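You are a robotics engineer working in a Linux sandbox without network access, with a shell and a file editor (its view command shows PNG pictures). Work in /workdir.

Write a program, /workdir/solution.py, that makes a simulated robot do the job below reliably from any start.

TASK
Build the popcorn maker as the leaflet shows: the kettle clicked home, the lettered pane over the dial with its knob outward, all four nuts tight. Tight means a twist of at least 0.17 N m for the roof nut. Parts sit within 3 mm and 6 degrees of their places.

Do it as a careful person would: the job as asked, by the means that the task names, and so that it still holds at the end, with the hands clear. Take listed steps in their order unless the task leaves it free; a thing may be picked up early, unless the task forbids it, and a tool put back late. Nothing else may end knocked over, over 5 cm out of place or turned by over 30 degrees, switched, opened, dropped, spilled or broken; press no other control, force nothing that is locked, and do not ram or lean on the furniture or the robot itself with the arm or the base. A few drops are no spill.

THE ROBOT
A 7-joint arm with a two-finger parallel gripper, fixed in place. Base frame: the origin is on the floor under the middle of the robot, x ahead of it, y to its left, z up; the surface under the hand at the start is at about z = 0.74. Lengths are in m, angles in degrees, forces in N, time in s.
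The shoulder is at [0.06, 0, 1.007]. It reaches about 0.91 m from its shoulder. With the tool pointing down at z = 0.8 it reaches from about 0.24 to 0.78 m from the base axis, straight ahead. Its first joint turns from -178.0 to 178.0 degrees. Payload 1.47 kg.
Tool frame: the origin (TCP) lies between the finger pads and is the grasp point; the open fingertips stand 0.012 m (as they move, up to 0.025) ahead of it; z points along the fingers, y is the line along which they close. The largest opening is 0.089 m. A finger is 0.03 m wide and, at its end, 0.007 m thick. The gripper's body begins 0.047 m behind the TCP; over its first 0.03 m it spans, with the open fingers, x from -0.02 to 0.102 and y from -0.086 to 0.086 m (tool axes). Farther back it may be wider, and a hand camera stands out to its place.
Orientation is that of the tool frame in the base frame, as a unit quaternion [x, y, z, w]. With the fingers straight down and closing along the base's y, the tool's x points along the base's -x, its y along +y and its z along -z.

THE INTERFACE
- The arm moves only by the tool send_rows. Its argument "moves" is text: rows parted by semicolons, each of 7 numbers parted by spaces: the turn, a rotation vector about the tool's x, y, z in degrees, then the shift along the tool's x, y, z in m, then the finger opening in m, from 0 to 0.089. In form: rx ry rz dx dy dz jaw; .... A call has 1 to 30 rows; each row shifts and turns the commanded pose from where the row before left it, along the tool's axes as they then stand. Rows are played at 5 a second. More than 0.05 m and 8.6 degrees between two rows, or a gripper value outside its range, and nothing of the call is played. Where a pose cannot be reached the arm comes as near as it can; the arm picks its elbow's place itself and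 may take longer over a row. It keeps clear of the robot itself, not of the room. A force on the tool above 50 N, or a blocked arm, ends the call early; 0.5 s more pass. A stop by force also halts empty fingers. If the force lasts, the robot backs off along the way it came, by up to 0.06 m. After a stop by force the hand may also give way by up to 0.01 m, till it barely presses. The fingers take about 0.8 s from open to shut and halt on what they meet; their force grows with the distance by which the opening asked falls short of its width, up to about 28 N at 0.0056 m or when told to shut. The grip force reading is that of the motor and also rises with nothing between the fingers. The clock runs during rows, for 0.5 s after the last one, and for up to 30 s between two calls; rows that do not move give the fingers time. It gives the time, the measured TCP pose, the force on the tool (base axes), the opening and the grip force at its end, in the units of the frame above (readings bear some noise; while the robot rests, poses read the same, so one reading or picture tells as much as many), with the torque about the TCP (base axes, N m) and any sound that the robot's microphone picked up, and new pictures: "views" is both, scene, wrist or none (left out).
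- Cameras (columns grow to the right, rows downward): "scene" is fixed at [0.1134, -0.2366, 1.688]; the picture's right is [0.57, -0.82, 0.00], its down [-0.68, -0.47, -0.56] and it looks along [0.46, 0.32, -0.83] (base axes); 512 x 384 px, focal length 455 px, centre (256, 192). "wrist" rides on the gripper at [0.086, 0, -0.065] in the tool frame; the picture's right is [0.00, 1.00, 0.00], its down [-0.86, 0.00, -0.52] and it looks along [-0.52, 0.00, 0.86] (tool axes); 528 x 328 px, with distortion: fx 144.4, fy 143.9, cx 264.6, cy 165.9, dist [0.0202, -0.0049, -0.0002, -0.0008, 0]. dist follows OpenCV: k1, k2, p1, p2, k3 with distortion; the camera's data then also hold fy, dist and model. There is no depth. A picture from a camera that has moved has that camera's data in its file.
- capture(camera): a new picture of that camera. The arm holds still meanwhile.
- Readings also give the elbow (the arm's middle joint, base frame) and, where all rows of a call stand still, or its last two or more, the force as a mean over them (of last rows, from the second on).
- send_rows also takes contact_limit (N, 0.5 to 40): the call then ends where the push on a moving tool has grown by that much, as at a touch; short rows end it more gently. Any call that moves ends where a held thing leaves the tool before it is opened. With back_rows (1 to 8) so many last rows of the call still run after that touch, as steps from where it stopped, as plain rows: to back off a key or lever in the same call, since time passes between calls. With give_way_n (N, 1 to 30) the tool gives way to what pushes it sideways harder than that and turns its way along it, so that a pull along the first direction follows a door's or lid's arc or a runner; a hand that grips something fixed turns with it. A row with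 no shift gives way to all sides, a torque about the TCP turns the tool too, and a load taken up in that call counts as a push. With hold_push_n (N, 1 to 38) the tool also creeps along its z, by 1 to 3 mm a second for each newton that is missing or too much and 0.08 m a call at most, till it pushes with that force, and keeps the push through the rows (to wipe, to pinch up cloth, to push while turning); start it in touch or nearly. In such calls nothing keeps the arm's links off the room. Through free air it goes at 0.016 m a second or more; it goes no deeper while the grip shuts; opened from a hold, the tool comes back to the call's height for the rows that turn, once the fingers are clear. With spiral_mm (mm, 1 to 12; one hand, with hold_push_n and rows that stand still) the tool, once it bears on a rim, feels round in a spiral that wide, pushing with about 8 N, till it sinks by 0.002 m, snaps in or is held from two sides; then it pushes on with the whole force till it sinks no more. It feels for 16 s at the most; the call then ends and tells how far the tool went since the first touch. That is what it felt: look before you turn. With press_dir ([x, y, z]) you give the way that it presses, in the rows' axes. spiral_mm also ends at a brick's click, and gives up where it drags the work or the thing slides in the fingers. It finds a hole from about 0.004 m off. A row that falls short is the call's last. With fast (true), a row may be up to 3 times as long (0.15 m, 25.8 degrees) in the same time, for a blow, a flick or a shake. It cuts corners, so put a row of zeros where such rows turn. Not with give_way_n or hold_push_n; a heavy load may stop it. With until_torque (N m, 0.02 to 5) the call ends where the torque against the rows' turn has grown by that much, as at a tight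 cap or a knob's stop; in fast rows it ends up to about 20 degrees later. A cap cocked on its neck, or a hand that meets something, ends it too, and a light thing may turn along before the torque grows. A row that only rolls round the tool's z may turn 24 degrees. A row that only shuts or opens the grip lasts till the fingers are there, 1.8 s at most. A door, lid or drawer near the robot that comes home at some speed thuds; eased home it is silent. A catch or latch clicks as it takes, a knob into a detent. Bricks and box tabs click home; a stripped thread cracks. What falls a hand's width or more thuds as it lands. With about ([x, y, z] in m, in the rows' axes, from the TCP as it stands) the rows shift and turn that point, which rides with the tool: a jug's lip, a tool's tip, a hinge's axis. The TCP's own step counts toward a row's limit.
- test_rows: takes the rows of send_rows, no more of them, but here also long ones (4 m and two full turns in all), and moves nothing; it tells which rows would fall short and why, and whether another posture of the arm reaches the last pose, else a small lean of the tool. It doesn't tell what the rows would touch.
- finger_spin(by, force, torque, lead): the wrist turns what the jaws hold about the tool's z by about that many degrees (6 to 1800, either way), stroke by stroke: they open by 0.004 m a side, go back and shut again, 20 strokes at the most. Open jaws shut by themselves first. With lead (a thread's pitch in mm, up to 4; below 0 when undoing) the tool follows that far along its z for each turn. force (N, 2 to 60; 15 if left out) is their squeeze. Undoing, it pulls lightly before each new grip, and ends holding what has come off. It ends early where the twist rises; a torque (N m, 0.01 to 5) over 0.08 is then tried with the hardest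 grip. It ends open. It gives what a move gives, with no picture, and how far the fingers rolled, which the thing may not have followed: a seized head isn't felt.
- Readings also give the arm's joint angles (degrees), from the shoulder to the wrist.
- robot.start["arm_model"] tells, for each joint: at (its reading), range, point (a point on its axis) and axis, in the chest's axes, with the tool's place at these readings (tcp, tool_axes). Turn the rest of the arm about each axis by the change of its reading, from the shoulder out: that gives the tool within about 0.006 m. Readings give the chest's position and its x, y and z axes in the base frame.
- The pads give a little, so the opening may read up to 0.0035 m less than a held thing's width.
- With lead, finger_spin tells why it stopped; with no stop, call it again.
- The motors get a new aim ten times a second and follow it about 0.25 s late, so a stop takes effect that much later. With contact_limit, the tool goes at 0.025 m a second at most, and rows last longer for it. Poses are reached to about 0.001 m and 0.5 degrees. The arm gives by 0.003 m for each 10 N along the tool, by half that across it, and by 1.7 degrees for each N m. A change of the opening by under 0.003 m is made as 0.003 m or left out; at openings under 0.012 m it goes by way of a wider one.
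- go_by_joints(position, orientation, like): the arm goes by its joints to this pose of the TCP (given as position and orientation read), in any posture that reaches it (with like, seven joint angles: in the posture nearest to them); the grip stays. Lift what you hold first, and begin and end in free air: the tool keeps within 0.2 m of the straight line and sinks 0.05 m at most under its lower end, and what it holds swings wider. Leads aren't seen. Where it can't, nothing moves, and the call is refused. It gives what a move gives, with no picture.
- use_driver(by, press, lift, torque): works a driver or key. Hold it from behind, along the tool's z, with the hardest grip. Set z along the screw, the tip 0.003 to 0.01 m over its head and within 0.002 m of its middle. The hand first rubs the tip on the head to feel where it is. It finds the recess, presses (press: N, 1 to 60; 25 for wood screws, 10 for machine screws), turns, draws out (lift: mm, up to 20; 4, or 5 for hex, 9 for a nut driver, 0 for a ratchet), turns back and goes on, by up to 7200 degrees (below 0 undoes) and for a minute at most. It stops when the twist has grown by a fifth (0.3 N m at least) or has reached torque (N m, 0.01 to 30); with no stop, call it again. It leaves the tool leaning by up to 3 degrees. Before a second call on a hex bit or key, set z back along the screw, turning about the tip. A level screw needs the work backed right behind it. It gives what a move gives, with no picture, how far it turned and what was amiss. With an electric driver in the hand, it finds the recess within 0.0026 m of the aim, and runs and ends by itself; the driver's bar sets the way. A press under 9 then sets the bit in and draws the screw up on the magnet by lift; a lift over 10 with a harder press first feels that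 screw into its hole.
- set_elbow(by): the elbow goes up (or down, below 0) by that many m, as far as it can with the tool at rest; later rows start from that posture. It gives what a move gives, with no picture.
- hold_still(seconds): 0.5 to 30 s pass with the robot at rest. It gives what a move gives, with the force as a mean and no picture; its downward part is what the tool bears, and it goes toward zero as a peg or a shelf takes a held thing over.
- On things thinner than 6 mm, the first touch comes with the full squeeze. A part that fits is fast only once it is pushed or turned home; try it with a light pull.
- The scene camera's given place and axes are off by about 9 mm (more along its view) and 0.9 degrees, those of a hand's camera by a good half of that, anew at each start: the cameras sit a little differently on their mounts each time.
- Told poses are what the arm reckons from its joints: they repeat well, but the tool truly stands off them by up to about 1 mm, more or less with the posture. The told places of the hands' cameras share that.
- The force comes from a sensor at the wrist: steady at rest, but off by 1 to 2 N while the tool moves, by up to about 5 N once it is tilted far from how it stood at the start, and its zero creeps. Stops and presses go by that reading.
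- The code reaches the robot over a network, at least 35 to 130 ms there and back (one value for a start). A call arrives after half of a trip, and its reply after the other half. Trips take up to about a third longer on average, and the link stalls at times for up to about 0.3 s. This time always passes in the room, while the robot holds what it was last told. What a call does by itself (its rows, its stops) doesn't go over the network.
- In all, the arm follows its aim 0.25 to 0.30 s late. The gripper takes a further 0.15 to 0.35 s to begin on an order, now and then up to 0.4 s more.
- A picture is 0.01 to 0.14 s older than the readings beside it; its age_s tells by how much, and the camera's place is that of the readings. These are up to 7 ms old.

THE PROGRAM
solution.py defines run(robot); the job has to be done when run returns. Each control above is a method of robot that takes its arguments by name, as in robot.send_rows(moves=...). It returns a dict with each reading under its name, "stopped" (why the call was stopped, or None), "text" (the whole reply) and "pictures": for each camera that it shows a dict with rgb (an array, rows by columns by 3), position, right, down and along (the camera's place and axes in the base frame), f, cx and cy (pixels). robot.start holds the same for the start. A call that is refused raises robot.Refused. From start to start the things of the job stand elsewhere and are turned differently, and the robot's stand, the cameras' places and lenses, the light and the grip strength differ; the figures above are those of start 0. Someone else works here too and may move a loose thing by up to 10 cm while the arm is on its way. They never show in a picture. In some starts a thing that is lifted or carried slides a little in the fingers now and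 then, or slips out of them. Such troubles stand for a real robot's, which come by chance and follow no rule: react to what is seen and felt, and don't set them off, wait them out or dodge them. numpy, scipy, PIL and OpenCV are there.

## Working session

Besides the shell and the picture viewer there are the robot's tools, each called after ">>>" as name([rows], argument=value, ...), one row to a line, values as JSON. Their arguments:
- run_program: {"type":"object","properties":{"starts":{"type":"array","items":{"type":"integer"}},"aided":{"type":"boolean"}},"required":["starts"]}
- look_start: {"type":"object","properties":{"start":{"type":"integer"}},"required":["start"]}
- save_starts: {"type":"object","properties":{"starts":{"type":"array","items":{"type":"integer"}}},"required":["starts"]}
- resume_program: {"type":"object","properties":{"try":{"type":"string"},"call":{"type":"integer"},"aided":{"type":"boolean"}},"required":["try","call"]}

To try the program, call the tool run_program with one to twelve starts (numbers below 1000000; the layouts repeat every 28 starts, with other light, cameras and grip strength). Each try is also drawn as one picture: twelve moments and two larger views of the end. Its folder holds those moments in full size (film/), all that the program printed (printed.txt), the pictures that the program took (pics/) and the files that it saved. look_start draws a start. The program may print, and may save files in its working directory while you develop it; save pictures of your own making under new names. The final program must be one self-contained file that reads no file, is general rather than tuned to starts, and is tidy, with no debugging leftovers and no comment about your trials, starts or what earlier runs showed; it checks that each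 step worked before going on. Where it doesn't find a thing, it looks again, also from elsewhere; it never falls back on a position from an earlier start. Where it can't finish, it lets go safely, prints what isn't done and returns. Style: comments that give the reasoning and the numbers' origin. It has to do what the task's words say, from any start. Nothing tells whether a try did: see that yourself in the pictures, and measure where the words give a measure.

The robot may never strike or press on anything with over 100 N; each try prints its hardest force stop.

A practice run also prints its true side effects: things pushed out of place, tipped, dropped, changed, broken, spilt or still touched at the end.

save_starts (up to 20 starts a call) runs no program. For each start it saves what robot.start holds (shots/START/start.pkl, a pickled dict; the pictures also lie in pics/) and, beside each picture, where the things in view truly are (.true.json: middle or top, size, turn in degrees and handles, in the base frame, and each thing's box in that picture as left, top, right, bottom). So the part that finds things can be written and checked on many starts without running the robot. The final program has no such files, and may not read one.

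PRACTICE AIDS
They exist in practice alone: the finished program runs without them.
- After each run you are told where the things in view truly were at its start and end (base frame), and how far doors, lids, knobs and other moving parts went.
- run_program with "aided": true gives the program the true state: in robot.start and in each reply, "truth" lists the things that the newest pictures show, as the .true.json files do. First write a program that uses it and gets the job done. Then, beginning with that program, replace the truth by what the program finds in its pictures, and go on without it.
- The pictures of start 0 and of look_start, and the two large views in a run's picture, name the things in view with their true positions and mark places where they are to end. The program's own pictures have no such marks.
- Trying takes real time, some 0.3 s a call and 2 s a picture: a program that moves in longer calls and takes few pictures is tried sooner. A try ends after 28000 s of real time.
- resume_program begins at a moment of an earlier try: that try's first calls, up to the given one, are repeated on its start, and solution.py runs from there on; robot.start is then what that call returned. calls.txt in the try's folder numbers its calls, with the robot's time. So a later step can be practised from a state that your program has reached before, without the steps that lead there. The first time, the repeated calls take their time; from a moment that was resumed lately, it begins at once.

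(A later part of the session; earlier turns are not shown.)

View /workdir/tmp/m1.png

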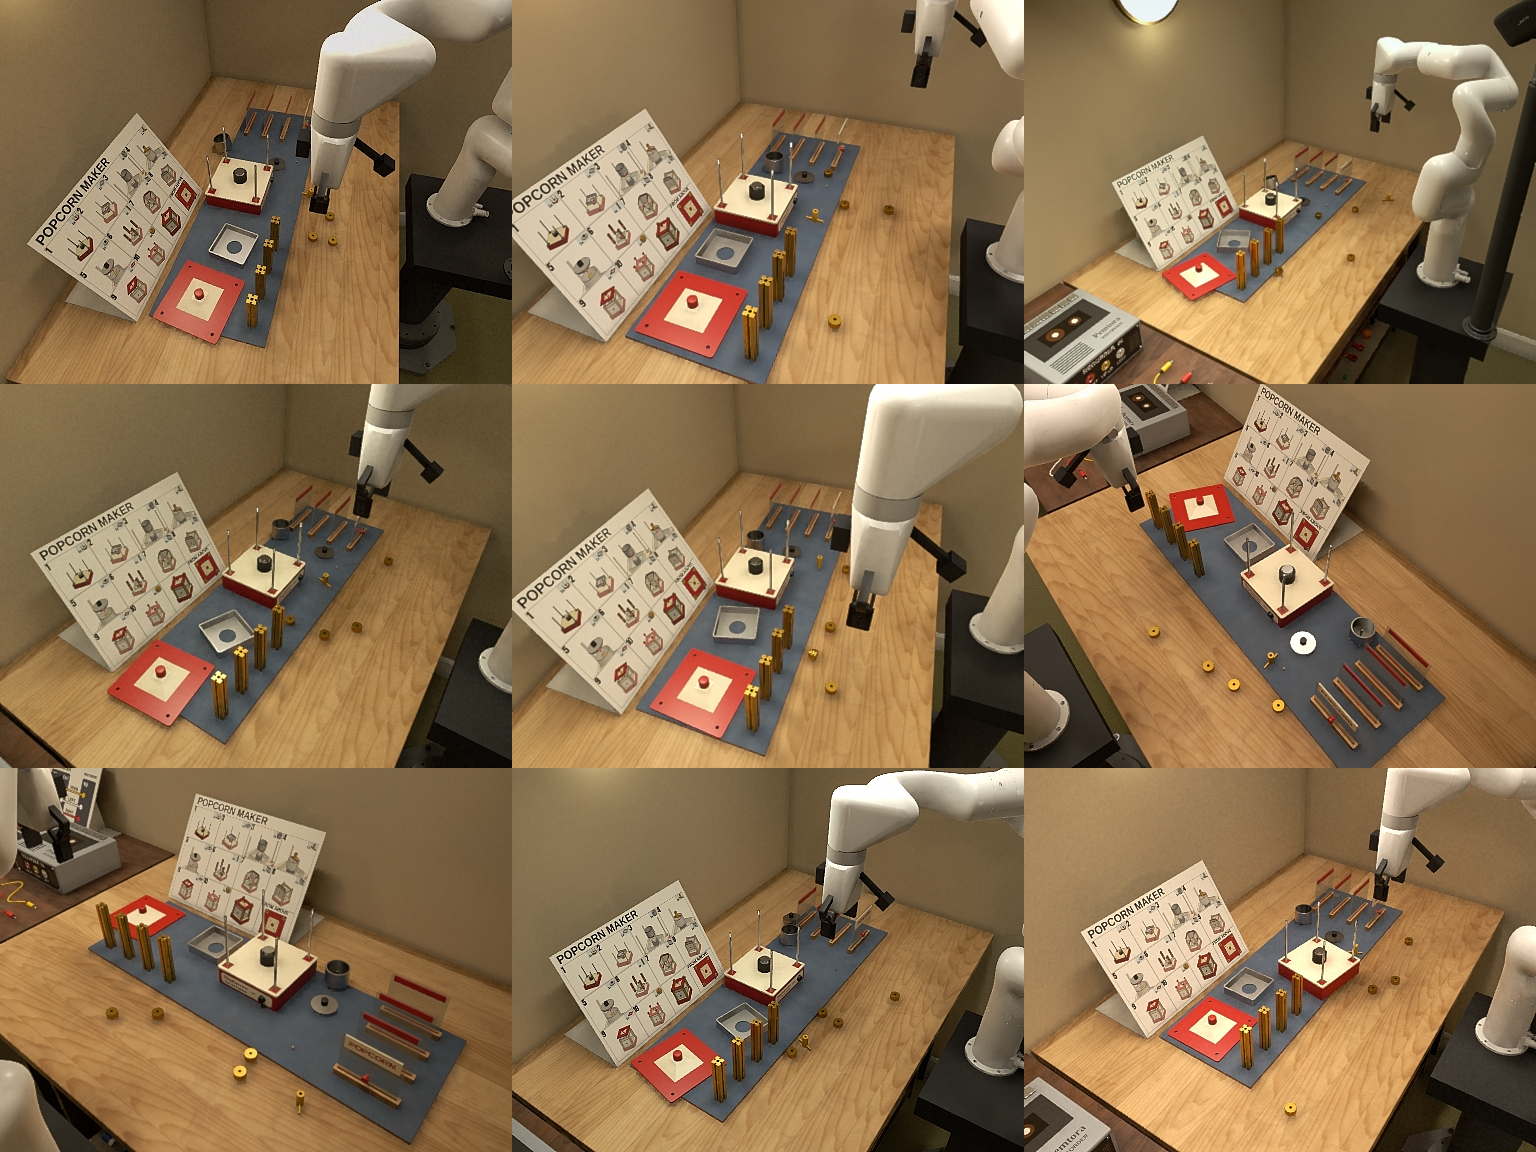

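```bash
cd /workdir; cat > tmp/tab.py <<'E'
import json,pickle,collections
T={}
for i in range(28):
    seen={}
    for c in ['scene','wrist']:
        for t in json.load(open(f'shots/{i}/pics/000_{c}.true.json'))['things']:
            seen[(t['name'],tuple(t['centre']))]=t
    T[i]=list(seen.values())
names=sorted({t['name'] for i in T for t in T[i]})
print(names)
for n in names:
    print('==',n)
    for i in T:
        L=[t for t in T[i] if t['name']==n]
        if n in('corner post','side pane'): L=L[:1]+L[-1:]
        print(i,' | '.join(f"{t['centre'][0]:.3f} {t['centre'][1]:.3f} {t['centre'][2]:.3f} y{t['yaw']:.0f} t{t['tilt']}" for t in L))
E
python3 tmp/tab.py; python3 -c "
import cv2,numpy as np
ims=[cv2.imread(f'shots/{i}/pics/000_scene.png') for i in range(19,28)]
rows=[np.hstack(ims[r*3:r*3+3]) for r in range(3)]
cv2.imwrite(f'tmp/m2.png',np.vstack(rows))
"
```

```text
['corner post', 'hatch pane', 'kernel stirrer', 'kettle lid', 'popcorn catcher', 'popcorn maker base', 'popcorn maker roof', 'popping kettle', 'roof nut', 'side pane']
== corner post
0 0.523 0.475 0.810 y-90 t0 | 0.523 0.265 0.810 y-90 t0
1 0.523 0.325 0.810 y-90 t0 | 0.523 0.115 0.810 y-90 t0
2 0.523 0.325 0.810 y-90 t0 | 0.523 0.115 0.810 y-90 t0
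3 0.523 0.425 0.810 y-90 t0 | 0.523 0.215 0.810 y-90 t0
4 0.523 0.425 0.810 y-90 t0 | 0.523 0.215 0.810 y-90 t0
5 0.501 0.426 0.810 y-90 t0 | 0.502 0.216 0.810 y-90 t0
6 0.523 0.325 0.810 y-90 t0 | 0.523 0.115 0.810 y-90 t0
7 0.523 0.525 0.810 y-90 t0 | 0.523 0.315 0.810 y-90 t0
8 0.523 0.425 0.810 y-90 t0 | 0.523 0.215 0.810 y-90 t0
9 0.523 0.475 0.810 y-90 t0 | 0.523 0.265 0.810 y-90 t0
10 0.523 0.425 0.810 y-90 t0 | 0.523 0.215 0.810 y-90 t0
11 0.523 0.375 0.810 y-90 t0 | 0.523 0.165 0.810 y-90 t0
12 0.520 0.442 0.810 y-90 t0 | 0.521 0.232 0.810 y-90 t0
13 0.523 0.425 0.810 y-90 t0 | 0.523 0.215 0.810 y-90 t0
14 0.523 0.325 0.810 y-90 t0 | 0.523 0.115 0.810 y-90 t0
15 0.523 0.425 0.810 y-90 t0 | 0.523 0.215 0.810 y-90 t0
16 0.523 0.475 0.810 y-90 t0 | 0.523 0.265 0.810 y-90 t0
17 0.523 0.425 0.810 y-90 t0 | 0.523 0.215 0.810 y-90 t0
18 0.523 0.475 0.810 y-90 t0 | 0.523 0.265 0.810 y-90 t0
19 0.523 0.425 0.810 y-90 t0 | 0.523 0.215 0.810 y-90 t0
20 0.523 0.475 0.810 y-90 t0 | 0.523 0.265 0.810 y-90 t0
21 0.523 0.325 0.810 y-90 t0 | 0.523 0.115 0.810 y-90 t0
22 0.523 0.425 0.810 y-90 t0 | 0.523 0.215 0.810 y-90 t0
23 0.523 0.425 0.810 y-90 t0 | 0.523 0.215 0.810 y-90 t0
24 0.523 0.525 0.810 y-90 t0 | 0.523 0.315 0.810 y-90 t0
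25 0.523 0.425 0.810 y-90 t0 | 0.523 0.215 0.810 y-90 t0
26 0.573 0.475 0.810 y-90 t0 | 0.573 0.265 0.810 y-90 t0
27 0.523 0.425 0.810 y-90 t0 | 0.523 0.215 0.810 y-90 t0
== hatch pane
0 0.525 -0.230 0.807 y-90 t2
1 0.525 -0.380 0.807 y-90 t2
2 0.525 -0.380 0.807 y-90 t2
3 0.525 -0.280 0.807 y-90 t2
4 0.525 -0.280 0.807 y-90 t3
5 0.505 -0.279 0.807 y-90 t2
6 0.525 -0.380 0.807 y-90 t2
7 0.525 -0.180 0.807 y-90 t2
8 0.525 -0.280 0.807 y-90 t2
9 0.525 -0.230 0.807 y-90 t2
10 0.525 -0.280 0.807 y-90 t2
11 0.525 -0.330 0.807 y-90 t2
12 0.527 -0.263 0.807 y-90 t2
13 0.525 -0.280 0.807 y-90 t2
14 0.525 -0.380 0.807 y-90 t2
15 0.525 -0.280 0.807 y-90 t2
16 0.525 -0.230 0.807 y-90 t2
17 0.525 -0.280 0.807 y-90 t2
18 0.525 -0.230 0.807 y-90 t2
19 0.525 -0.280 0.807 y-90 t2
20 0.525 -0.230 0.807 y-90 t2
21 0.525 -0.380 0.807 y-90 t2
22 0.525 -0.280 0.807 y-90 t2
23 0.525 -0.280 0.807 y-90 t2
24 0.525 -0.180 0.807 y-90 t2
25 0.525 -0.280 0.807 y-90 t2
26 0.575 -0.230 0.807 y-90 t2
27 0.525 -0.280 0.807 y-90 t2
== kernel stirrer
0 0.466 -0.258 0.756 y106 t0
1 0.487 -0.239 0.764 y150 t0
2 0.414 -0.145 0.756 y-92 t0
3 0.511 0.062 0.764 y162 t0
4 0.429 0.034 0.756 y175 t0
5 0.408 0.131 0.756 y-65 t0
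6 0.337 -0.147 0.756 y-79 t0
7 0.465 -0.055 0.760 y-167 t13
8 0.496 -0.150 0.764 y-123 t0
9 0.462 0.056 0.760 y180 t11
10 0.520 0.024 0.764 y176 t0
11 0.357 -0.347 0.756 y38 t0
12 0.528 -0.029 0.764 y-21 t0
13 0.527 -0.096 0.764 y105 t0
14 0.517 -0.192 0.764 y12 t0
15 0.437 -0.201 0.756 y-148 t0
16 0.453 0.227 0.756 y160 t0
17 0.512 -0.091 0.764 y-156 t0
18 0.413 0.126 0.756 y-177 t0
19 0.401 -0.041 0.756 y-86 t0
20 0.426 -0.128 0.756 y165 t0
21 0.521 0.052 0.764 y-130 t0
22 0.449 -0.280 0.756 y-15 t0
23 0.514 -0.100 0.764 y160 t0
24 0.376 -0.106 0.756 y-111 t0
25 0.474 0.090 0.762 y166 t18
26 0.481 0.069 0.756 y-2 t0
27 0.503 0.151 0.764 y-128 t0
== kettle lid
0 0.569 -0.099 0.759 y148 t0
1 0.607 -0.269 0.759 y-61 t0
2 0.560 -0.243 0.759 y16 t0
3 0.610 -0.173 0.759 y2 t0
4 0.544 -0.129 0.761 y-162 t3
5 0.544 -0.093 0.759 y76 t0
6 0.567 -0.259 0.759 y-101 t0
7 0.761 0.078 0.759 y137 t0
8 0.618 -0.125 0.759 y-90 t0
9 0.588 -0.047 0.759 y-172 t0
10 0.598 -0.144 0.759 y167 t0
11 0.614 -0.147 0.759 y25 t0
12 0.589 -0.149 0.759 y-137 t0
13 0.618 -0.125 0.759 y-90 t0
14 0.602 -0.203 0.759 y-127 t0
15 0.667 -0.112 0.759 y-176 t0
16 0.781 -0.232 0.756 y8 t11
17 0.600 -0.126 0.759 y-107 t0
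18 0.573 -0.083 0.759 y-64 t0
19 0.569 -0.140 0.759 y57 t0
20 0.569 -0.069 0.759 y-2 t0
21 0.604 -0.222 0.759 y180 t0
22 0.588 -0.159 0.759 y1 t0
23 0.618 -0.143 0.759 y-21 t0
24 0.589 -0.060 0.759 y-8 t0
25 0.581 -0.140 0.759 y3 t0
26 0.655 -0.114 0.759 y152 t0
27 0.618 -0.125 0.759 y-90 t0
== popcorn catcher
0 0.640 0.287 0.760 y-75 t0
1 0.678 0.110 0.760 y-90 t0
2 0.635 0.104 0.760 y-76 t0
3 0.707 0.206 0.760 y171 t0
4 0.678 0.210 0.760 y-90 t0
5 0.591 0.199 0.760 y-99 t0
6 0.710 0.114 0.760 y-176 t0
7 0.680 0.348 0.760 y22 t0
8 0.678 0.210 0.760 y-90 t0
9 0.625 0.292 0.760 y-99 t0
10 0.678 0.210 0.760 y-90 t0
11 0.671 0.207 0.760 y-60 t0
12 0.633 0.271 0.760 y-114 t0
13 0.653 0.204 0.760 y-165 t0
14 0.678 0.110 0.760 y-90 t0
15 0.678 0.210 0.760 y-90 t0
16 0.613 0.268 0.760 y-14 t0
17 0.678 0.210 0.760 y-90 t0
18 0.667 0.267 0.760 y101 t0
19 0.678 0.210 0.760 y-90 t0
20 0.644 0.313 0.760 y-122 t0
21 0.678 0.110 0.760 y-90 t0
22 0.678 0.210 0.760 y-90 t0
23 0.678 0.210 0.760 y-90 t0
24 0.678 0.310 0.760 y-90 t0
25 0.624 0.216 0.760 y-8 t0
26 0.728 0.260 0.760 y-90 t0
27 0.678 0.210 0.760 y-90 t0
== popcorn maker base
0 0.664 0.090 0.839 y-90 t0
1 0.660 -0.051 0.839 y95 t0
2 0.664 -0.060 0.839 y-90 t0
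3 0.664 0.040 0.839 y-90 t0
4 0.664 0.040 0.839 y-90 t0
5 0.644 0.042 0.839 y-90 t0
6 0.664 -0.060 0.839 y-90 t0
7 0.593 0.110 0.839 y-96 t0
8 0.664 0.040 0.839 y-90 t0
9 0.664 0.090 0.839 y-90 t0
10 0.664 0.040 0.839 y-90 t0
11 0.664 -0.010 0.839 y-90 t0
12 0.664 0.058 0.839 y-90 t0
13 0.664 0.040 0.839 y-90 t0
14 0.664 -0.060 0.839 y-90 t0
15 0.664 0.040 0.839 y-90 t0
16 0.664 0.090 0.839 y-90 t0
17 0.553 0.045 0.839 y-11 t0
18 0.642 0.082 0.839 y-116 t0
19 0.664 0.040 0.839 y-90 t0
20 0.582 0.111 0.839 y-178 t0
21 0.664 -0.060 0.839 y-90 t0
22 0.664 0.040 0.839 y-90 t0
23 0.671 0.032 0.839 y-176 t0
24 0.664 0.140 0.839 y-90 t0
25 0.662 0.022 0.839 y90 t0
26 0.665 0.049 0.839 y-173 t0
27 0.664 0.040 0.839 y-90 t0
== popcorn maker roof
0 0.645 0.481 0.767 y-6 t0
1 0.649 0.344 0.767 y97 t0
2 0.663 0.310 0.767 y-103 t0
3 0.668 0.403 0.767 y-74 t0
4 0.668 0.375 0.767 y-90 t0
5 0.646 0.377 0.767 y-90 t0
6 0.668 0.275 0.767 y-90 t0
7 0.639 0.522 0.767 y173 t0
8 0.666 0.392 0.767 y170 t0
9 0.659 0.452 0.767 y83 t0
10 0.668 0.375 0.767 y-90 t0
11 0.662 0.396 0.767 y74 t0
12 0.676 0.446 0.767 y-175 t0
13 0.648 0.384 0.767 y87 t0
14 0.655 0.317 0.767 y69 t0
15 0.660 0.457 0.767 y-90 t0
16 0.667 0.452 0.767 y-12 t0
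17 0.668 0.375 0.767 y-90 t0
18 0.649 0.487 0.767 y165 t0
19 0.668 0.375 0.767 y-90 t0
20 0.659 0.505 0.767 y-165 t0
21 0.668 0.275 0.767 y-90 t0
22 0.668 0.375 0.767 y-90 t0
23 0.663 0.409 0.767 y-168 t0
24 0.668 0.475 0.767 y-90 t0
25 0.663 0.444 0.767 y163 t0
26 0.718 0.425 0.767 y-90 t0
27 0.668 0.375 0.767 y-90 t0
== popping kettle
0 0.719 -0.095 0.772 y-147 t0
1 0.730 -0.269 0.772 y31 t0
2 0.728 -0.213 0.772 y158 t0
3 0.755 -0.150 0.772 y25 t0
4 0.747 -0.101 0.772 y-70 t0
5 0.757 -0.133 0.769 y14 t18
6 0.701 -0.186 0.772 y84 t0
7 0.678 -0.047 0.772 y-122 t0
8 0.737 -0.136 0.772 y151 t0
9 0.783 -0.085 0.768 y106 t14
10 0.695 -0.160 0.772 y-123 t0
11 0.775 -0.185 0.769 y156 t19
12 0.744 -0.154 0.772 y-72 t0
13 0.728 -0.113 0.772 y5 t0
14 0.719 -0.271 0.772 y120 t0
15 0.750 -0.093 0.772 y148 t0
16 0.714 -0.115 0.772 y-119 t0
17 0.728 -0.154 0.772 y45 t0
18 0.740 -0.090 0.772 y19 t0
19 0.784 -0.136 0.768 y-152 t13
20 0.780 -0.103 0.768 y100 t15
21 0.729 -0.201 0.772 y96 t0
22 0.735 -0.128 0.772 y0 t0
23 0.712 -0.166 0.772 y164 t0
24 0.684 -0.074 0.772 y-97 t0
25 0.722 -0.177 0.772 y5 t0
26 0.760 -0.105 0.772 y139 t0
27 0.756 -0.162 0.772 y37 t0
== roof nut
0 0.414 0.098 0.749 y-110 t0 | 0.464 0.008 0.749 y-177 t0
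1 0.477 0.385 0.749 y-71 t0 | 0.414 0.032 0.749 y-113 t0
2 0.468 -0.160 0.749 y-46 t0 | 0.405 -0.070 0.749 y-68 t0
3 0.463 -0.079 0.752 y90 t90 | 0.360 0.238 0.749 y-148 t0
4 0.428 -0.071 0.749 y23 t0 | 0.431 0.204 0.749 y88 t0
5 0.504 0.036 0.757 y-13 t0 | 0.468 -0.066 0.757 y-75 t0
6 0.459 -0.026 0.753 y-93 t90 | 0.464 -0.169 0.752 y-87 t90
7 0.532 0.256 0.757 y-117 t0 | 0.398 0.258 0.749 y-89 t0
8 0.484 -0.028 0.757 y-44 t0 | 0.444 0.128 0.749 y-139 t0
9 0.375 0.205 0.749 y-76 t0 | 0.428 0.205 0.749 y58 t0
10 0.538 -0.181 0.757 y-3 t0 | 0.464 -0.062 0.749 y-172 t0
11 0.515 -0.085 0.757 y-43 t0 | 0.472 0.255 0.752 y152 t44
12 0.390 0.075 0.749 y-139 t0 | 0.532 0.152 0.757 y-176 t0
13 0.448 -0.102 0.749 y-168 t0 | 0.460 0.221 0.752 y84 t90
14 0.347 0.032 0.749 y-50 t0 | 0.400 -0.118 0.749 y76 t0
15 0.418 -0.080 0.749 y173 t0 | 0.372 0.234 0.749 y92 t0
16 0.418 0.119 0.749 y-168 t0 | 0.463 0.273 0.749 y163 t0
17 0.377 0.471 0.749 y-1 t0 | 0.360 -0.041 0.749 y99 t0
18 0.408 0.070 0.749 y86 t0 | 0.447 -0.075 0.749 y97 t0
19 0.464 0.222 0.749 y116 t0 | 0.484 0.100 0.757 y155 t0
20 0.400 0.092 0.749 y49 t0 | 0.498 -0.089 0.757 y-108 t0
21 0.372 -0.025 0.749 y140 t0 | 0.468 0.244 0.749 y44 t0
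22 0.337 0.193 0.749 y-150 t0 | 0.529 -0.099 0.757 y66 t0
23 0.463 0.211 0.752 y88 t90 | 0.436 0.055 0.749 y97 t0
24 0.422 0.097 0.749 y-119 t0 | 0.381 0.207 0.749 y-5 t0
25 0.318 0.250 0.749 y178 t0 | 0.376 -0.044 0.749 y52 t0
26 0.466 -0.004 0.749 y153 t0 | 0.567 0.181 0.757 y98 t0
27 0.432 -0.032 0.749 y137 t0 | 0.437 0.204 0.749 y150 t0
== side pane
0 0.726 -0.230 0.807 y-90 t2 | 0.596 -0.230 0.807 y-90 t2
1 0.726 -0.380 0.807 y-90 t2 | 0.596 -0.380 0.807 y-90 t2
2 0.726 -0.380 0.807 y-90 t2 | 0.596 -0.380 0.807 y-90 t2
3 0.726 -0.280 0.807 y-90 t2 | 0.596 -0.280 0.807 y-90 t2
4 0.731 -0.280 0.807 y-90 t2 | 0.601 -0.280 0.807 y-90 t2
5 0.707 -0.278 0.807 y-90 t2 | 0.577 -0.278 0.807 y-90 t2
6 0.726 -0.380 0.807 y-90 t2 | 0.596 -0.380 0.807 y-90 t2
7 0.726 -0.180 0.807 y-90 t2 | 0.596 -0.180 0.807 y-90 t2
8 0.726 -0.280 0.807 y-90 t2 | 0.596 -0.280 0.807 y-90 t2
9 0.726 -0.230 0.807 y-90 t2 | 0.596 -0.230 0.807 y-90 t2
10 0.726 -0.280 0.807 y-90 t2 | 0.596 -0.280 0.807 y-90 t2
11 0.726 -0.330 0.807 y-90 t2 | 0.596 -0.330 0.807 y-90 t2
12 0.728 -0.261 0.807 y-90 t2 | 0.598 -0.262 0.807 y-90 t2
13 0.726 -0.280 0.807 y-90 t2 | 0.596 -0.280 0.807 y-90 t2
14 0.726 -0.380 0.807 y-90 t2 | 0.596 -0.380 0.807 y-90 t2
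15 0.726 -0.280 0.807 y-90 t2 | 0.596 -0.280 0.807 y-90 t2
16 0.726 -0.230 0.807 y-90 t2 | 0.596 -0.230 0.807 y-90 t2
17 0.726 -0.280 0.807 y-90 t2 | 0.596 -0.280 0.807 y-90 t2
18 0.726 -0.230 0.807 y-90 t2 | 0.596 -0.230 0.807 y-90 t2
19 0.726 -0.280 0.807 y-90 t2 | 0.596 -0.280 0.807 y-90 t2
20 0.726 -0.230 0.807 y-90 t2 | 0.596 -0.230 0.807 y-90 t2
21 0.726 -0.380 0.807 y-90 t2 | 0.596 -0.380 0.807 y-90 t2
22 0.726 -0.280 0.807 y-90 t2 | 0.596 -0.280 0.807 y-90 t2
23 0.726 -0.280 0.807 y-90 t2 | 0.596 -0.280 0.807 y-90 t2
24 0.726 -0.180 0.807 y-90 t2 | 0.596 -0.180 0.807 y-90 t2
25 0.726 -0.280 0.807 y-90 t2 | 0.596 -0.280 0.807 y-90 t2
26 0.776 -0.230 0.807 y-90 t2 | 0.646 -0.230 0.807 y-90 t2
27 0.726 -0.280 0.807 y-90 t2 | 0.596 -0.280 0.807 y-90 t2
```

View /workdir/tmp/m2.png

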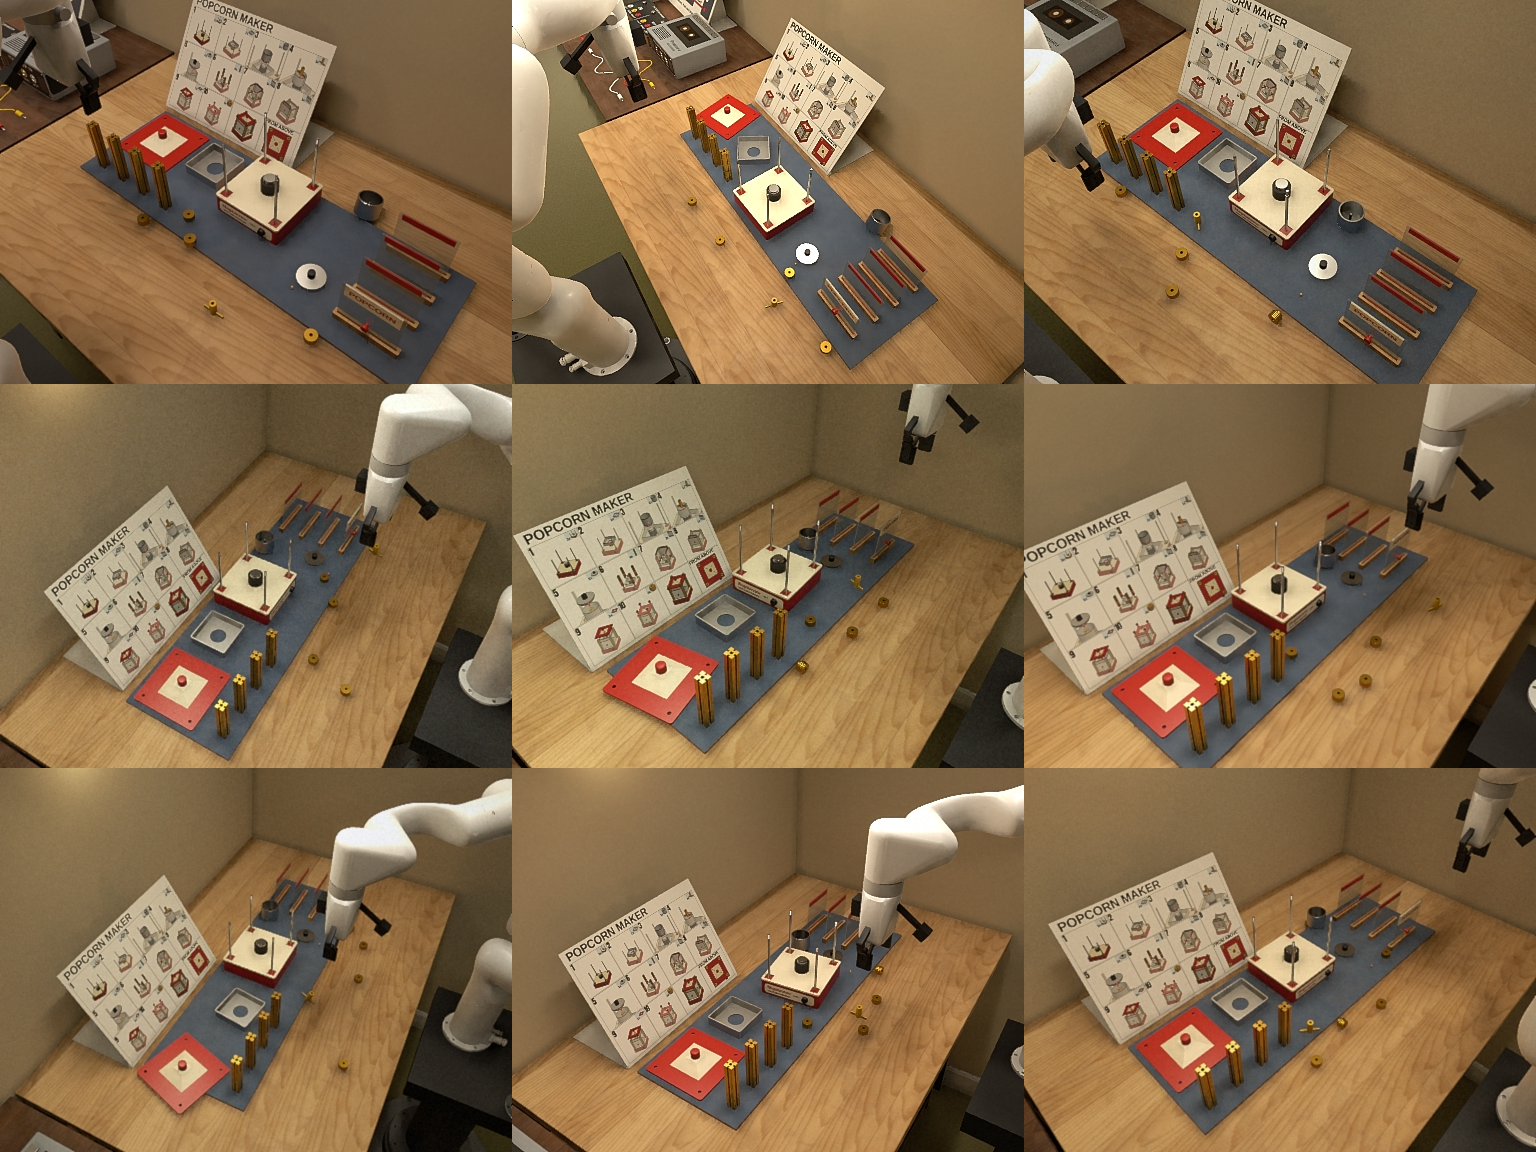

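```bash
cd /workdir; cat > tmp/q.py <<'E'
import json,numpy as np
c=json.load(open('shots/0/pics/000_scene.json'))
def ray(u,v): 
    d=np.array(c['along'])+np.array(c['right'])*(u-c['cx'])/c['f']+np.array(c['down'])*(v-c['cy'])/c['f']; return d
P=np.array(c['position'])
def onz(u,v,z):
    d=ray(u,v); return P+d*(z-P[2])/d[2]
def ony(u,v,y):
    d=ray(u,v); return P+d*(y-P[1])/d[1]
bl=onz(177.1,94.3,0.74);br=onz(299.4,155.7,0.74);print(bl,br,ony(339.4,46.6,br[1]))
for p in [(65,567),(305,352),(1298,888),(1117,1243)]: print(onz(90+p[0]/3.5,p[1]/3.5,0.748))
print(onz(90+768/3.5,936/3.5,0.752))
E
python3 tmp/q.py
```

```text
[0.79347175 0.52123842 0.74      ] [0.80295872 0.10360172 0.74      ] [0.93917624 0.10360172 1.00386491]
[0.49401253 0.49855109 0.748     ]
[0.76820404 0.49802593 0.748     ]
[ 0.76472803 -0.35312229  0.748     ]
[ 0.48793054 -0.35018977  0.748     ]
[ 0.5357144  -0.08753955  0.752     ]
```

```bash
cd /workdir; mkdir -p dev; cat > dev/lib0.py <<'E'
import numpy as np, pickle
from scipy.spatial.transform import Rotation as Rot
def down(yaw=0.0, pitch=0.0):
    R=np.array([[-1,0,0],[0,1,0],[0,0,-1.0]])
    return Rot.from_euler('z',yaw,degrees=True).as_matrix()@Rot.from_euler('y',-pitch,degrees=True).as_matrix()@R
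class Arm:
    def __init__(s,robot):
        s.r=robot; s.take(robot.start); s.jaw=min(0.089,robot.start['finger_gap']); s.shots=[]
    def take(s,o):
        s.o=o; s.p=np.array(o['position']); s.R=Rot.from_quat(o['orientation']).as_matrix(); return o
    def rows(s,p,R,jaw,step=0.045,turn=8.0):
        rv=Rot.from_matrix(s.R.T@R).as_rotvec()
        n=max(1,int(np.ceil(max(np.linalg.norm(p-s.p)/step,np.degrees(np.linalg.norm(rv))/turn))))
        out=[]
        for i in range(n):
            Ri=s.R@Rot.from_rotvec(rv*i/n).as_matrix()
            out.append([*np.degrees(rv/n),*(Ri.T@(p-s.p)/n),jaw])
        return out
    def send(s,rows,**k):
        return s.take(s.r.send_rows(moves='; '.join(' '.join(f'{v:.5f}' for v in r) for r in rows),**k))
    def go(s,p,R=None,jaw=None,step=0.045,turn=8.0,**k):
        p=np.array(p,float); R=s.R if R is None else R
        if jaw is not None: s.jaw=jaw
        rows=s.rows(p,R,s.jaw,step,turn)
        for i in range(0,len(rows),30):
            o=s.send(rows[i:i+30],**k)
            if o['stopped']: break
        print('go',np.round(p,4),'err',np.round((s.p-p)*1000,1),round(np.degrees(Rot.from_matrix(s.R.T@R).magnitude()),2),o['stopped'],o['joint angles'],o['ft_force'],o['time'])
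        return o
    def shot(s,name,cam='wrist'):
        o=s.r.capture(camera=cam)
        d=dict(o['pictures'][cam]); d['name']=name; d['tcp']=s.p.copy(); d['R']=s.R.copy(); d['truth']=o.get('truth'); d['gap']=s.o['finger_gap']
        pickle.dump(d,open(f'shot_{name}.pkl','wb'))
        return o
E
cat > dev/e1.py <<'E'
def run(robot):
    a=Arm(robot)
    print({k:v for k,v in robot.start.items() if k not in('pictures','text','arm_model')})
    a.go([0.5,0.15,1.1],down())
    o=a.shot('over'); print(o.keys()); print(o['text'])
    n=np.array([-0.89,0,0.457]); up=np.array([0.457,0,0.89])
    R=down(0,55)
    a.go([0.65,0.15,1.1],R)
    for k,h in enumerate([0.27,0.19]):
      for j,y in enumerate([0.0,0.105,0.21,0.315][::(1 if k==0 else -1)]):
        c=np.array([0.785,y,0.74])+up*h+n*0.04
        a.go(c,R); a.shot(f'leaf{k}{j}')
    a.go([0.65,0.2,1.1],R)
    R=down(0,25)
    for j,y in enumerate([0.12,0.21,0.315]):
        a.go([0.76,y,0.98],R)
        a.go([0.78,y,0.86],R); a.shot(f'leaf2{j}')
        a.go([0.76,y,0.98],R)
    a.go([0.6,0.2,1.1],down())
E
cat dev/lib0.py dev/e1.py > solution.py
```

```text
(no output)
```

>>> run_program(starts=[2], aided=true)

```text
start 2: the program ran to its end; ended at 41 s after 33 calls; force stops 0; side effects: none; picture: runs/004_start2/film.png
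truly, at the start (base frame, m): popcorn maker base middle [0.664, -0.06, 0.839], turned -90.0 degrees; popcorn catcher middle [0.635, 0.104, 0.76], turned -76.0 degrees; kernel stirrer middle [0.414, -0.145, 0.756], turned -92.0 degrees; kettle lid middle [0.56, -0.243, 0.759], turned 16.0 degrees; corner post middle [0.523, 0.325, 0.81], turned -90.0 degrees; corner post middle [0.523, 0.255, 0.81], turned -90.0 degrees; corner post middle [0.523, 0.185, 0.81], turned -90.0 degrees; corner post middle [0.523, 0.115, 0.81], turned -90.0 degrees; side pane middle [0.726, -0.38, 0.807], turned -90.0 degrees; side pane middle [0.661, -0.38, 0.807], turned -90.0 degrees; side pane middle [0.596, -0.38, 0.807], turned -90.0 degrees; hatch pane middle [0.525, -0.38, 0.807], turned -90.0 degrees; popcorn maker roof middle [0.663, 0.31, 0.767], turned -103.0 degrees; popping kettle middle [0.728, -0.213, 0.772], turned 158.0 degrees; roof nut middle [0.468, -0.16, 0.749], turned -46.0 degrees; roof nut middle [0.405, -0.07, 0.749], turned -68.0 degrees
truly, at the end (base frame, m): popcorn maker base middle [0.664, -0.06, 0.839], turned -90.0 degrees; popcorn catcher middle [0.635, 0.104, 0.76], turned -76.0 degrees; kernel stirrer middle [0.414, -0.145, 0.756], turned -92.0 degrees; kettle lid middle [0.56, -0.243, 0.759], turned 16.0 degrees; corner post middle [0.523, 0.325, 0.81], turned -90.0 degrees; corner post middle [0.523, 0.255, 0.81], turned -90.0 degrees; corner post middle [0.523, 0.185, 0.81], turned -90.0 degrees; corner post middle [0.523, 0.115, 0.81], turned -90.0 degrees; side pane middle [0.726, -0.38, 0.807], turned -90.0 degrees; side pane middle [0.661, -0.38, 0.807], turned -90.0 degrees; side pane middle [0.596, -0.38, 0.807], turned -90.0 degrees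; hatch pane middle [0.525, -0.38, 0.807], turned -90.0 degrees; popcorn maker roof middle [0.663, 0.31, 0.767], turned -103.0 degrees; popping kettle middle [0.728, -0.213, 0.772], turned 158.0 degrees; roof nut middle [0.468, -0.16, 0.749], turned -46.0 degrees; roof nut middle [0.405, -0.07, 0.749], turned -68.0 degrees
, 0.3, 0.3] 1.5
dict_keys(['stopped', 'text', 'taken', 'truth', 'pictures'])
taken
go [0.65 0.15 1.1 ] err [0.1 0.9 0.9] 0.34 None [12.2, -3.1, 0.9, 120.7, -53.7, 13.6, -119.6] [0.1, 0.8, 0.6] 3.6
go [0.8728 0.     0.9986] err [-0.2  1.4 -1.2] 0.16 None [-12.6, 43.5, 14.4, 77.2, -37.0, 6.4, -152.3] [-0.2, 0.2, 0.1] 6.5
go [0.8728 0.105  0.9986] err [ 0.  -3.4  0.3] 0.16 None [2.2, 43.8, 4.6, 73.8, -40.9, 9.7, -138.8] [0.1, 0.3, 0.2] 8.7
go [0.8728 0.21   0.9986] err [ 0.3  0.4 -1. ] 0.23 None [14.4, 49.2, 0.3, 63.3, -42.8, 17.9, -130.2] [-0.3, -0.1, 0.0] 10.2
go [0.8728 0.315  0.9986] err [-0.1  0.2 -1.1] 0.59 None [23.6, 63.8, 1.4, 37.3, -39.9, 32.9, -131.8] [-0.3, 0.7, 0.3] 11.7
go [0.8362 0.315  0.9274] err [ 0.2  1.3 -0.4] 0.17 None [30.3, 55.3, -12.4, 62.7, -46.8, 17.3, -112.7] [-0.2, 0.4, -0.2] 13.7
go [0.8362 0.21   0.9274] err [-0.9  0.9  0.4] 0.35 None [24.6, 47.0, -16.2, 77.9, -52.1, 5.3, -110.7] [0.1, 0.0, -0.1] 15.8
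go [0.8362 0.105  0.9274] err [ 0.7 -0.9 -0.2] 0.16 None [13.2, 43.5, -13.8, 84.5, -54.7, -3.6, -115.7] [0.5, -0.6, 0.2] 17.4
go [0.8362 0.     0.9274] err [-0.2  0.1  0.1] 0.18 None [-5.3, 42.5, -1.5, 86.5, -56.9, -7.0, -126.0] [-0.1, -0.4, 0.2] 19.0
go [0.65 0.2  1.1 ] err [ 0.4 -0.7 -1.3] 0.18 None [26.9, 0.0, -7.8, 116.5, -57.5, 18.4, -112.4] [0.1, 0.4, 0.3] 22.1
go [0.76 0.12 0.98] err [ 0.3 -0.4  0. ] 0.37 None [13.6, 30.2, -3.7, 82.8, -4.2, 42.4, -166.9] [-0.1, 0.0, -0.2] 23.7
go [0.78 0.12 0.86] err [-0.4  0.7  1.2] 0.23 None [12.2, 41.9, -2.5, 83.8, -5.6, 29.9, -165.3] [0.2, 0.2, 0.0] 25.8
go [0.76 0.12 0.98] err [-0.9  0.3 -1. ] 0.35 None [13.2, 30.0, -3.1, 83.1, -4.7, 42.3, -166.0] [-0.1, 0.4, -0.3] 27.1
go [0.76 0.21 0.98] err [ 0.8 -0.7  0.9] 0.24 None [20.3, 35.6, -2.6, 73.8, -8.5, 47.0, -156.9] [0.0, 0.4, 0.3] 29.0
go [0.78 0.21 0.86] err [-0.3  0.3  1.3] 0.45 None [20.7, 46.8, -4.3, 74.8, -7.5, 35.2, -156.8] [-0.2, 0.2, -0.5] 31.0
go [0.76 0.21 0.98] err [-0.8  0.  -2. ] 0.31 None [20.7, 35.6, -3.0, 74.1, -8.5, 47.1, -156.8] [-0.1, -0.4, -0.3] 32.4
go [0.76  0.315 0.98 ] err [ 0.8 -0.5  1. ] 0.04 None [28.2, 48.1, -2.4, 52.5, -11.1, 57.4, -148.8] [-0.2, 0.2, 0.5] 34.4
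go [0.78  0.315 0.86 ] err [0.1 0.8 0.7] 0.34 None [28.5, 57.6, -4.8, 55.7, -10.0, 44.4, -147.5] [0.0, 0.4, 0.0] 36.4
go [0.76  0.315 0.98 ] err [ 0.1 -0.8 -3.3] 0.17 None [28.7, 47.9, -3.2, 53.5, -10.6, 56.7, -149.0] [-0.1, 0.5, -0.1] 38.6
go [0.6 0.2 1.1] err [-0.2  0.4  1.2] 0.49 None [18.9, 22.2, 1.8, 65.9, -0.4, 91.7, -159.5] [-0.1, 0.1, 0.9] 40.6
```

```bash
cd /workdir; ls runs/004_start2 runs/004_start2/pics; cat runs/004_start2/calls.txt | head; head -c 1500 runs/004_start2/printed.txt; cat > dev/vw.py <<'E'
import pickle,cv2,numpy as np,glob,sys
def load(run,name): return pickle.load(open(glob.glob(f'/workdir/runs/{run}*/**/shot_{name}.pkl',recursive=True)[0],'rb'))
def project(d,X):
    X=np.asarray(X,float)-d['position']; z=X@d['along']; x=X@d['right']/z; y=X@d['down']/z
    if 'dist' in d:
        k1,k2,p1,p2,k3=d['dist']; r=x*x+y*y; s=1+k1*r+k2*r*r+k3*r**3
        x,y=x*s+2*p1*x*y+p2*(r+2*x*x),y*s+p1*(r+2*y*y)+2*p2*x*y
    return np.stack([d['cx']+d['f']*x,d['cy']+d.get('fy',d['f'])*y],-1)
def rect(d,c,u,v,w,h,res):
    a=np.arange(-w/2,w/2,res); b=np.arange(-h/2,h/2,res)
    X=np.asarray(c)+a[None,:,None]*np.asarray(u)+b[:,None,None]*np.asarray(v)
    uv=project(d,X).astype(np.float32)
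    return cv2.remap(d['rgb'][...,::-1],uv[...,0],uv[...,1],cv2.INTER_CUBIC)
E
cat > tmp/q.py <<'E'
import sys; sys.path.insert(0,'dev')
from vw import *
up=np.array([0.457,0,0.89])
rows=[]
for k,h in enumerate([0.22,0.14]):
    r=[]
    for j,y in enumerate([0.0,0.105,0.21,0.315][::(1 if k==0 else -1)]):
        d=load('004',f'leaf{k}{j}')
        r.append(rect(d,np.array([0.785,y,0.74])+up*h,[0,-1,0],-up,0.14,0.12,0.0003))
    rows.append(np.hstack(r[::-1] if k==0 else r))
cv2.imwrite('tmp/a.png',np.vstack(rows))
E
python3 tmp/q.py
```

```text
runs/004_start2:
calls.txt
film
film.png
pics
printed.txt
shot_leaf00.pkl
shot_leaf01.pkl
shot_leaf02.pkl
shot_leaf03.pkl
shot_leaf10.pkl
shot_leaf11.pkl
shot_leaf12.pkl
shot_leaf13.pkl
shot_leaf20.pkl
shot_leaf21.pkl
shot_leaf22.pkl
shot_over.pkl
solution.py

runs/004_start2/pics:
000_scene.json
000_scene.png
000_wrist.json
000_wrist.png
002_wrist.json
002_wrist.png
006_wrist.json
006_wrist.png
008_wrist.json
008_wrist.png
010_wrist.json
010_wrist.png
013_wrist.json
013_wrist.png
015_wrist.json
015_wrist.png
017_wrist.json
017_wrist.png
020_wrist.json
020_wrist.png
022_wrist.json
022_wrist.png
027_wrist.json
027_wrist.png
032_wrist.json
032_wrist.png
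037_wrist.json
037_wrist.png
1 1.5 s send_rows
2 1.6 s capture
3 3.6 s send_rows
4 6.5 s send_rows
5 6.6 s capture
6 8.7 s send_rows
7 8.8 s capture
8 10.2 s send_rows
9 10.3 s capture
10 11.7 s send_rows
{'stopped': None, 'time': 0.0, 'position': [0.4651, 0.2621, 1.0236], 'orientation': [0.0, 1.0, 0.0, 0.0], 'ft_force': [0.0, 0.0, 0.0], 'ft_torque': [0.0, 0.0, 0.0], 'finger_gap': 0.0888, 'gripper_force': 0.1, 'joint angles': [29.4, 0.8, 3.5, 106.7, 0.0, 72.5, -147.1], 'elbow': [0.1079, 0.0311, 1.2988], 'chest position': [0.0, 0.0002, 1.007], 'chest axes': [[1.0, 0.0004, 0.0], [-0.0004, 1.0, 0.0], [0.0, 0.0, 1.0]], 'truth': [{'name': 'popcorn maker base', 'centre': [0.664, -0.06, 0.839], 'size': [0.164, 0.172, 0.183], 'yaw': -90.0, 'tilt': 0, 'foot_top_z': [0.748, 0.931]}, {'name': 'popcorn catcher', 'centre': [0.635, 0.104, 0.76], 'size': [0.1, 0.1, 0.024], 'yaw': -76.0, 'tilt': 0, 'foot_top_z': [0.748, 0.772]}, {'name': 'kernel stirrer', 'centre': [0.414, -0.145, 0.756], 'size': [0.045, 0.014, 0.032], 'yaw': -92.0, 'tilt': 0, 'foot_top_z': [0.74, 0.772]}, {'name': 'kettle lid', 'centre': [0.56, -0.243, 0.759], 'size': [0.058, 0.058, 0.023], 'yaw': 16.0, 'tilt': 0, 'foot_top_z': [0.748, 0.771]}, {'name': 'corner post', 'centre': [0.523, 0.325, 0.81], 'size': [0.02, 0.02, 0.124], 'yaw': -90.0, 'tilt': 0, 'foot_top_z': [0.748, 0.872]}, {'name': 'corner post', 'centre': [0.523, 0.255, 0.81], 'size': [0.02, 0.02, 0.124], 'yaw': -90.0, 'tilt': 0, 'foot_top_z': [0.748, 0.872]}, {'name': 'corner post', 'centre': [0.523, 0.185, 0.81], 'size': [0.02, 0.02, 0.124], 'yaw': -90.0, 'tilt': 0, 'foot_top_z': [0.748, 0.872]}, {'name': 'corner post', 'centre': [0.523, 0.115, 0.81], 'size': [0
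```

View /workdir/tmp/a.png

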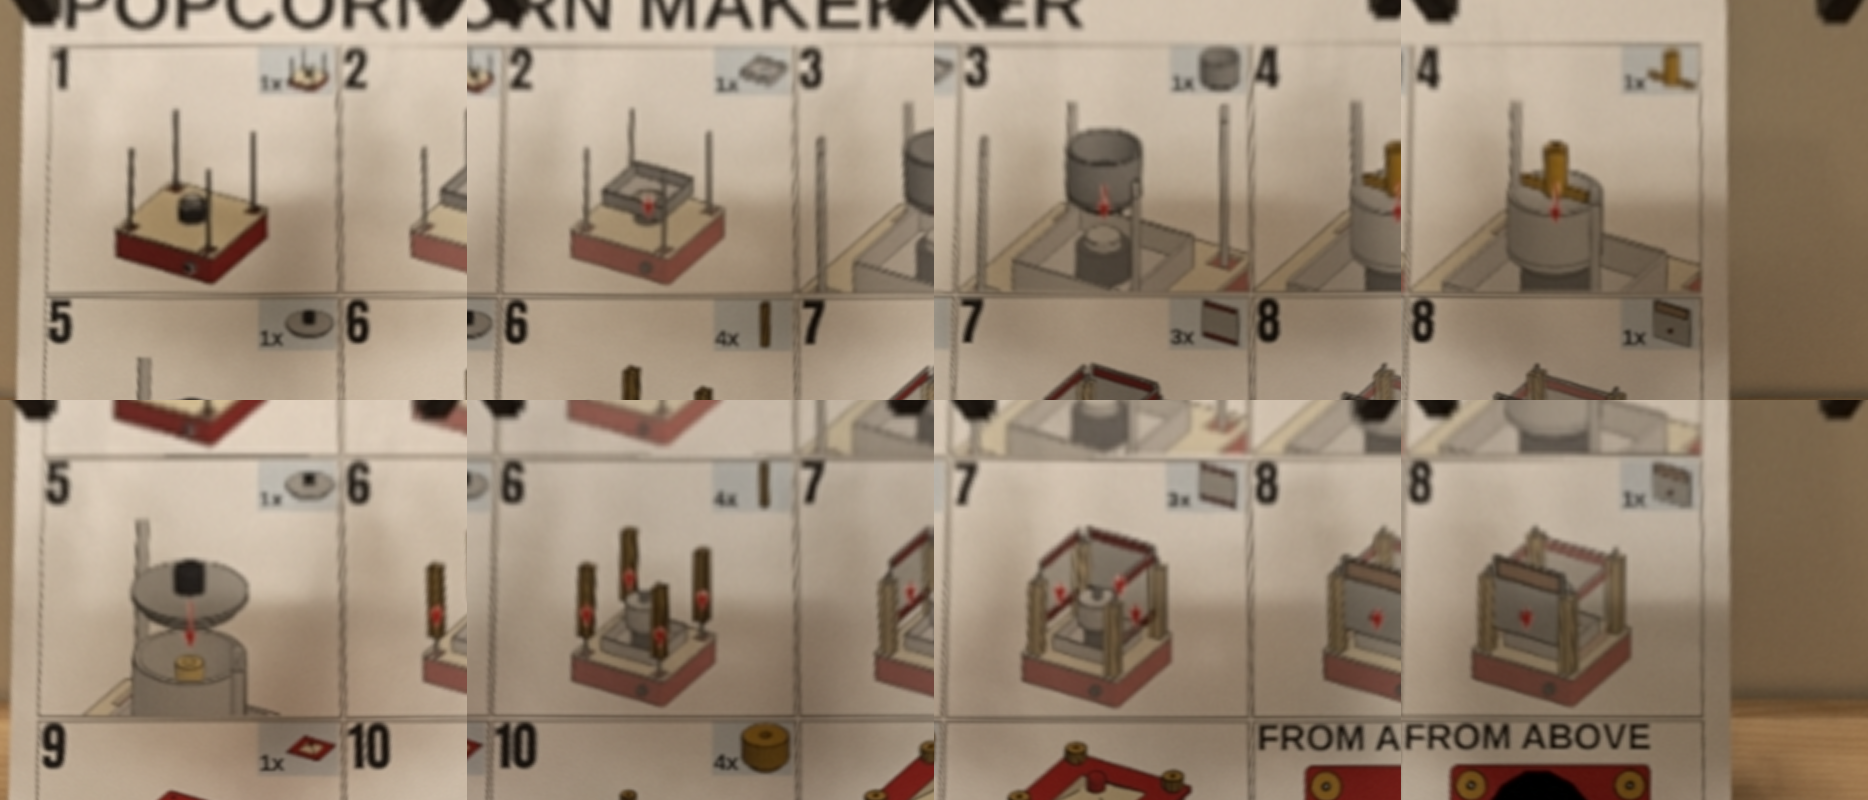

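```bash
cd /workdir; cat > tmp/q.py <<'E'
import sys; sys.path.insert(0,'dev')
from vw import *
up=np.array([0.457,0,0.89])
r=[]
for j,y,w in [(2,0.315,.12),(1,0.21,.12),(0,0.06,.22)]:
    d=load('004',f'leaf2{j}')
    r.append(rect(d,np.array([0.785,y,0.74])+up*0.06,[0,-1,0],-up,w,0.12,0.0003))
A=np.hstack(r)
r=[]
for j,y,w in [(0,0.315,.12),(1,0.21,.12),(2,0.105,.11),(3,0,.11)]:
    d=load('004',f'leaf1{j}')
    r.append(rect(d,np.array([0.785,y,0.74])+up*0.06,[0,-1,0],-up,w,0.12,0.0003))
B=np.hstack(r); n=min(A.shape[1],B.shape[1])
cv2.imwrite('tmp/a.png',np.vstack([A[:,:n],B[:,:n]]))
cv2.imwrite('tmp/b.png',cv2.resize(load('004','over')['rgb'][...,::-1],None,fx=3,fy=3,interpolation=cv2.INTER_CUBIC))
E
python3 tmp/q.py
```

```text
(no output)
```

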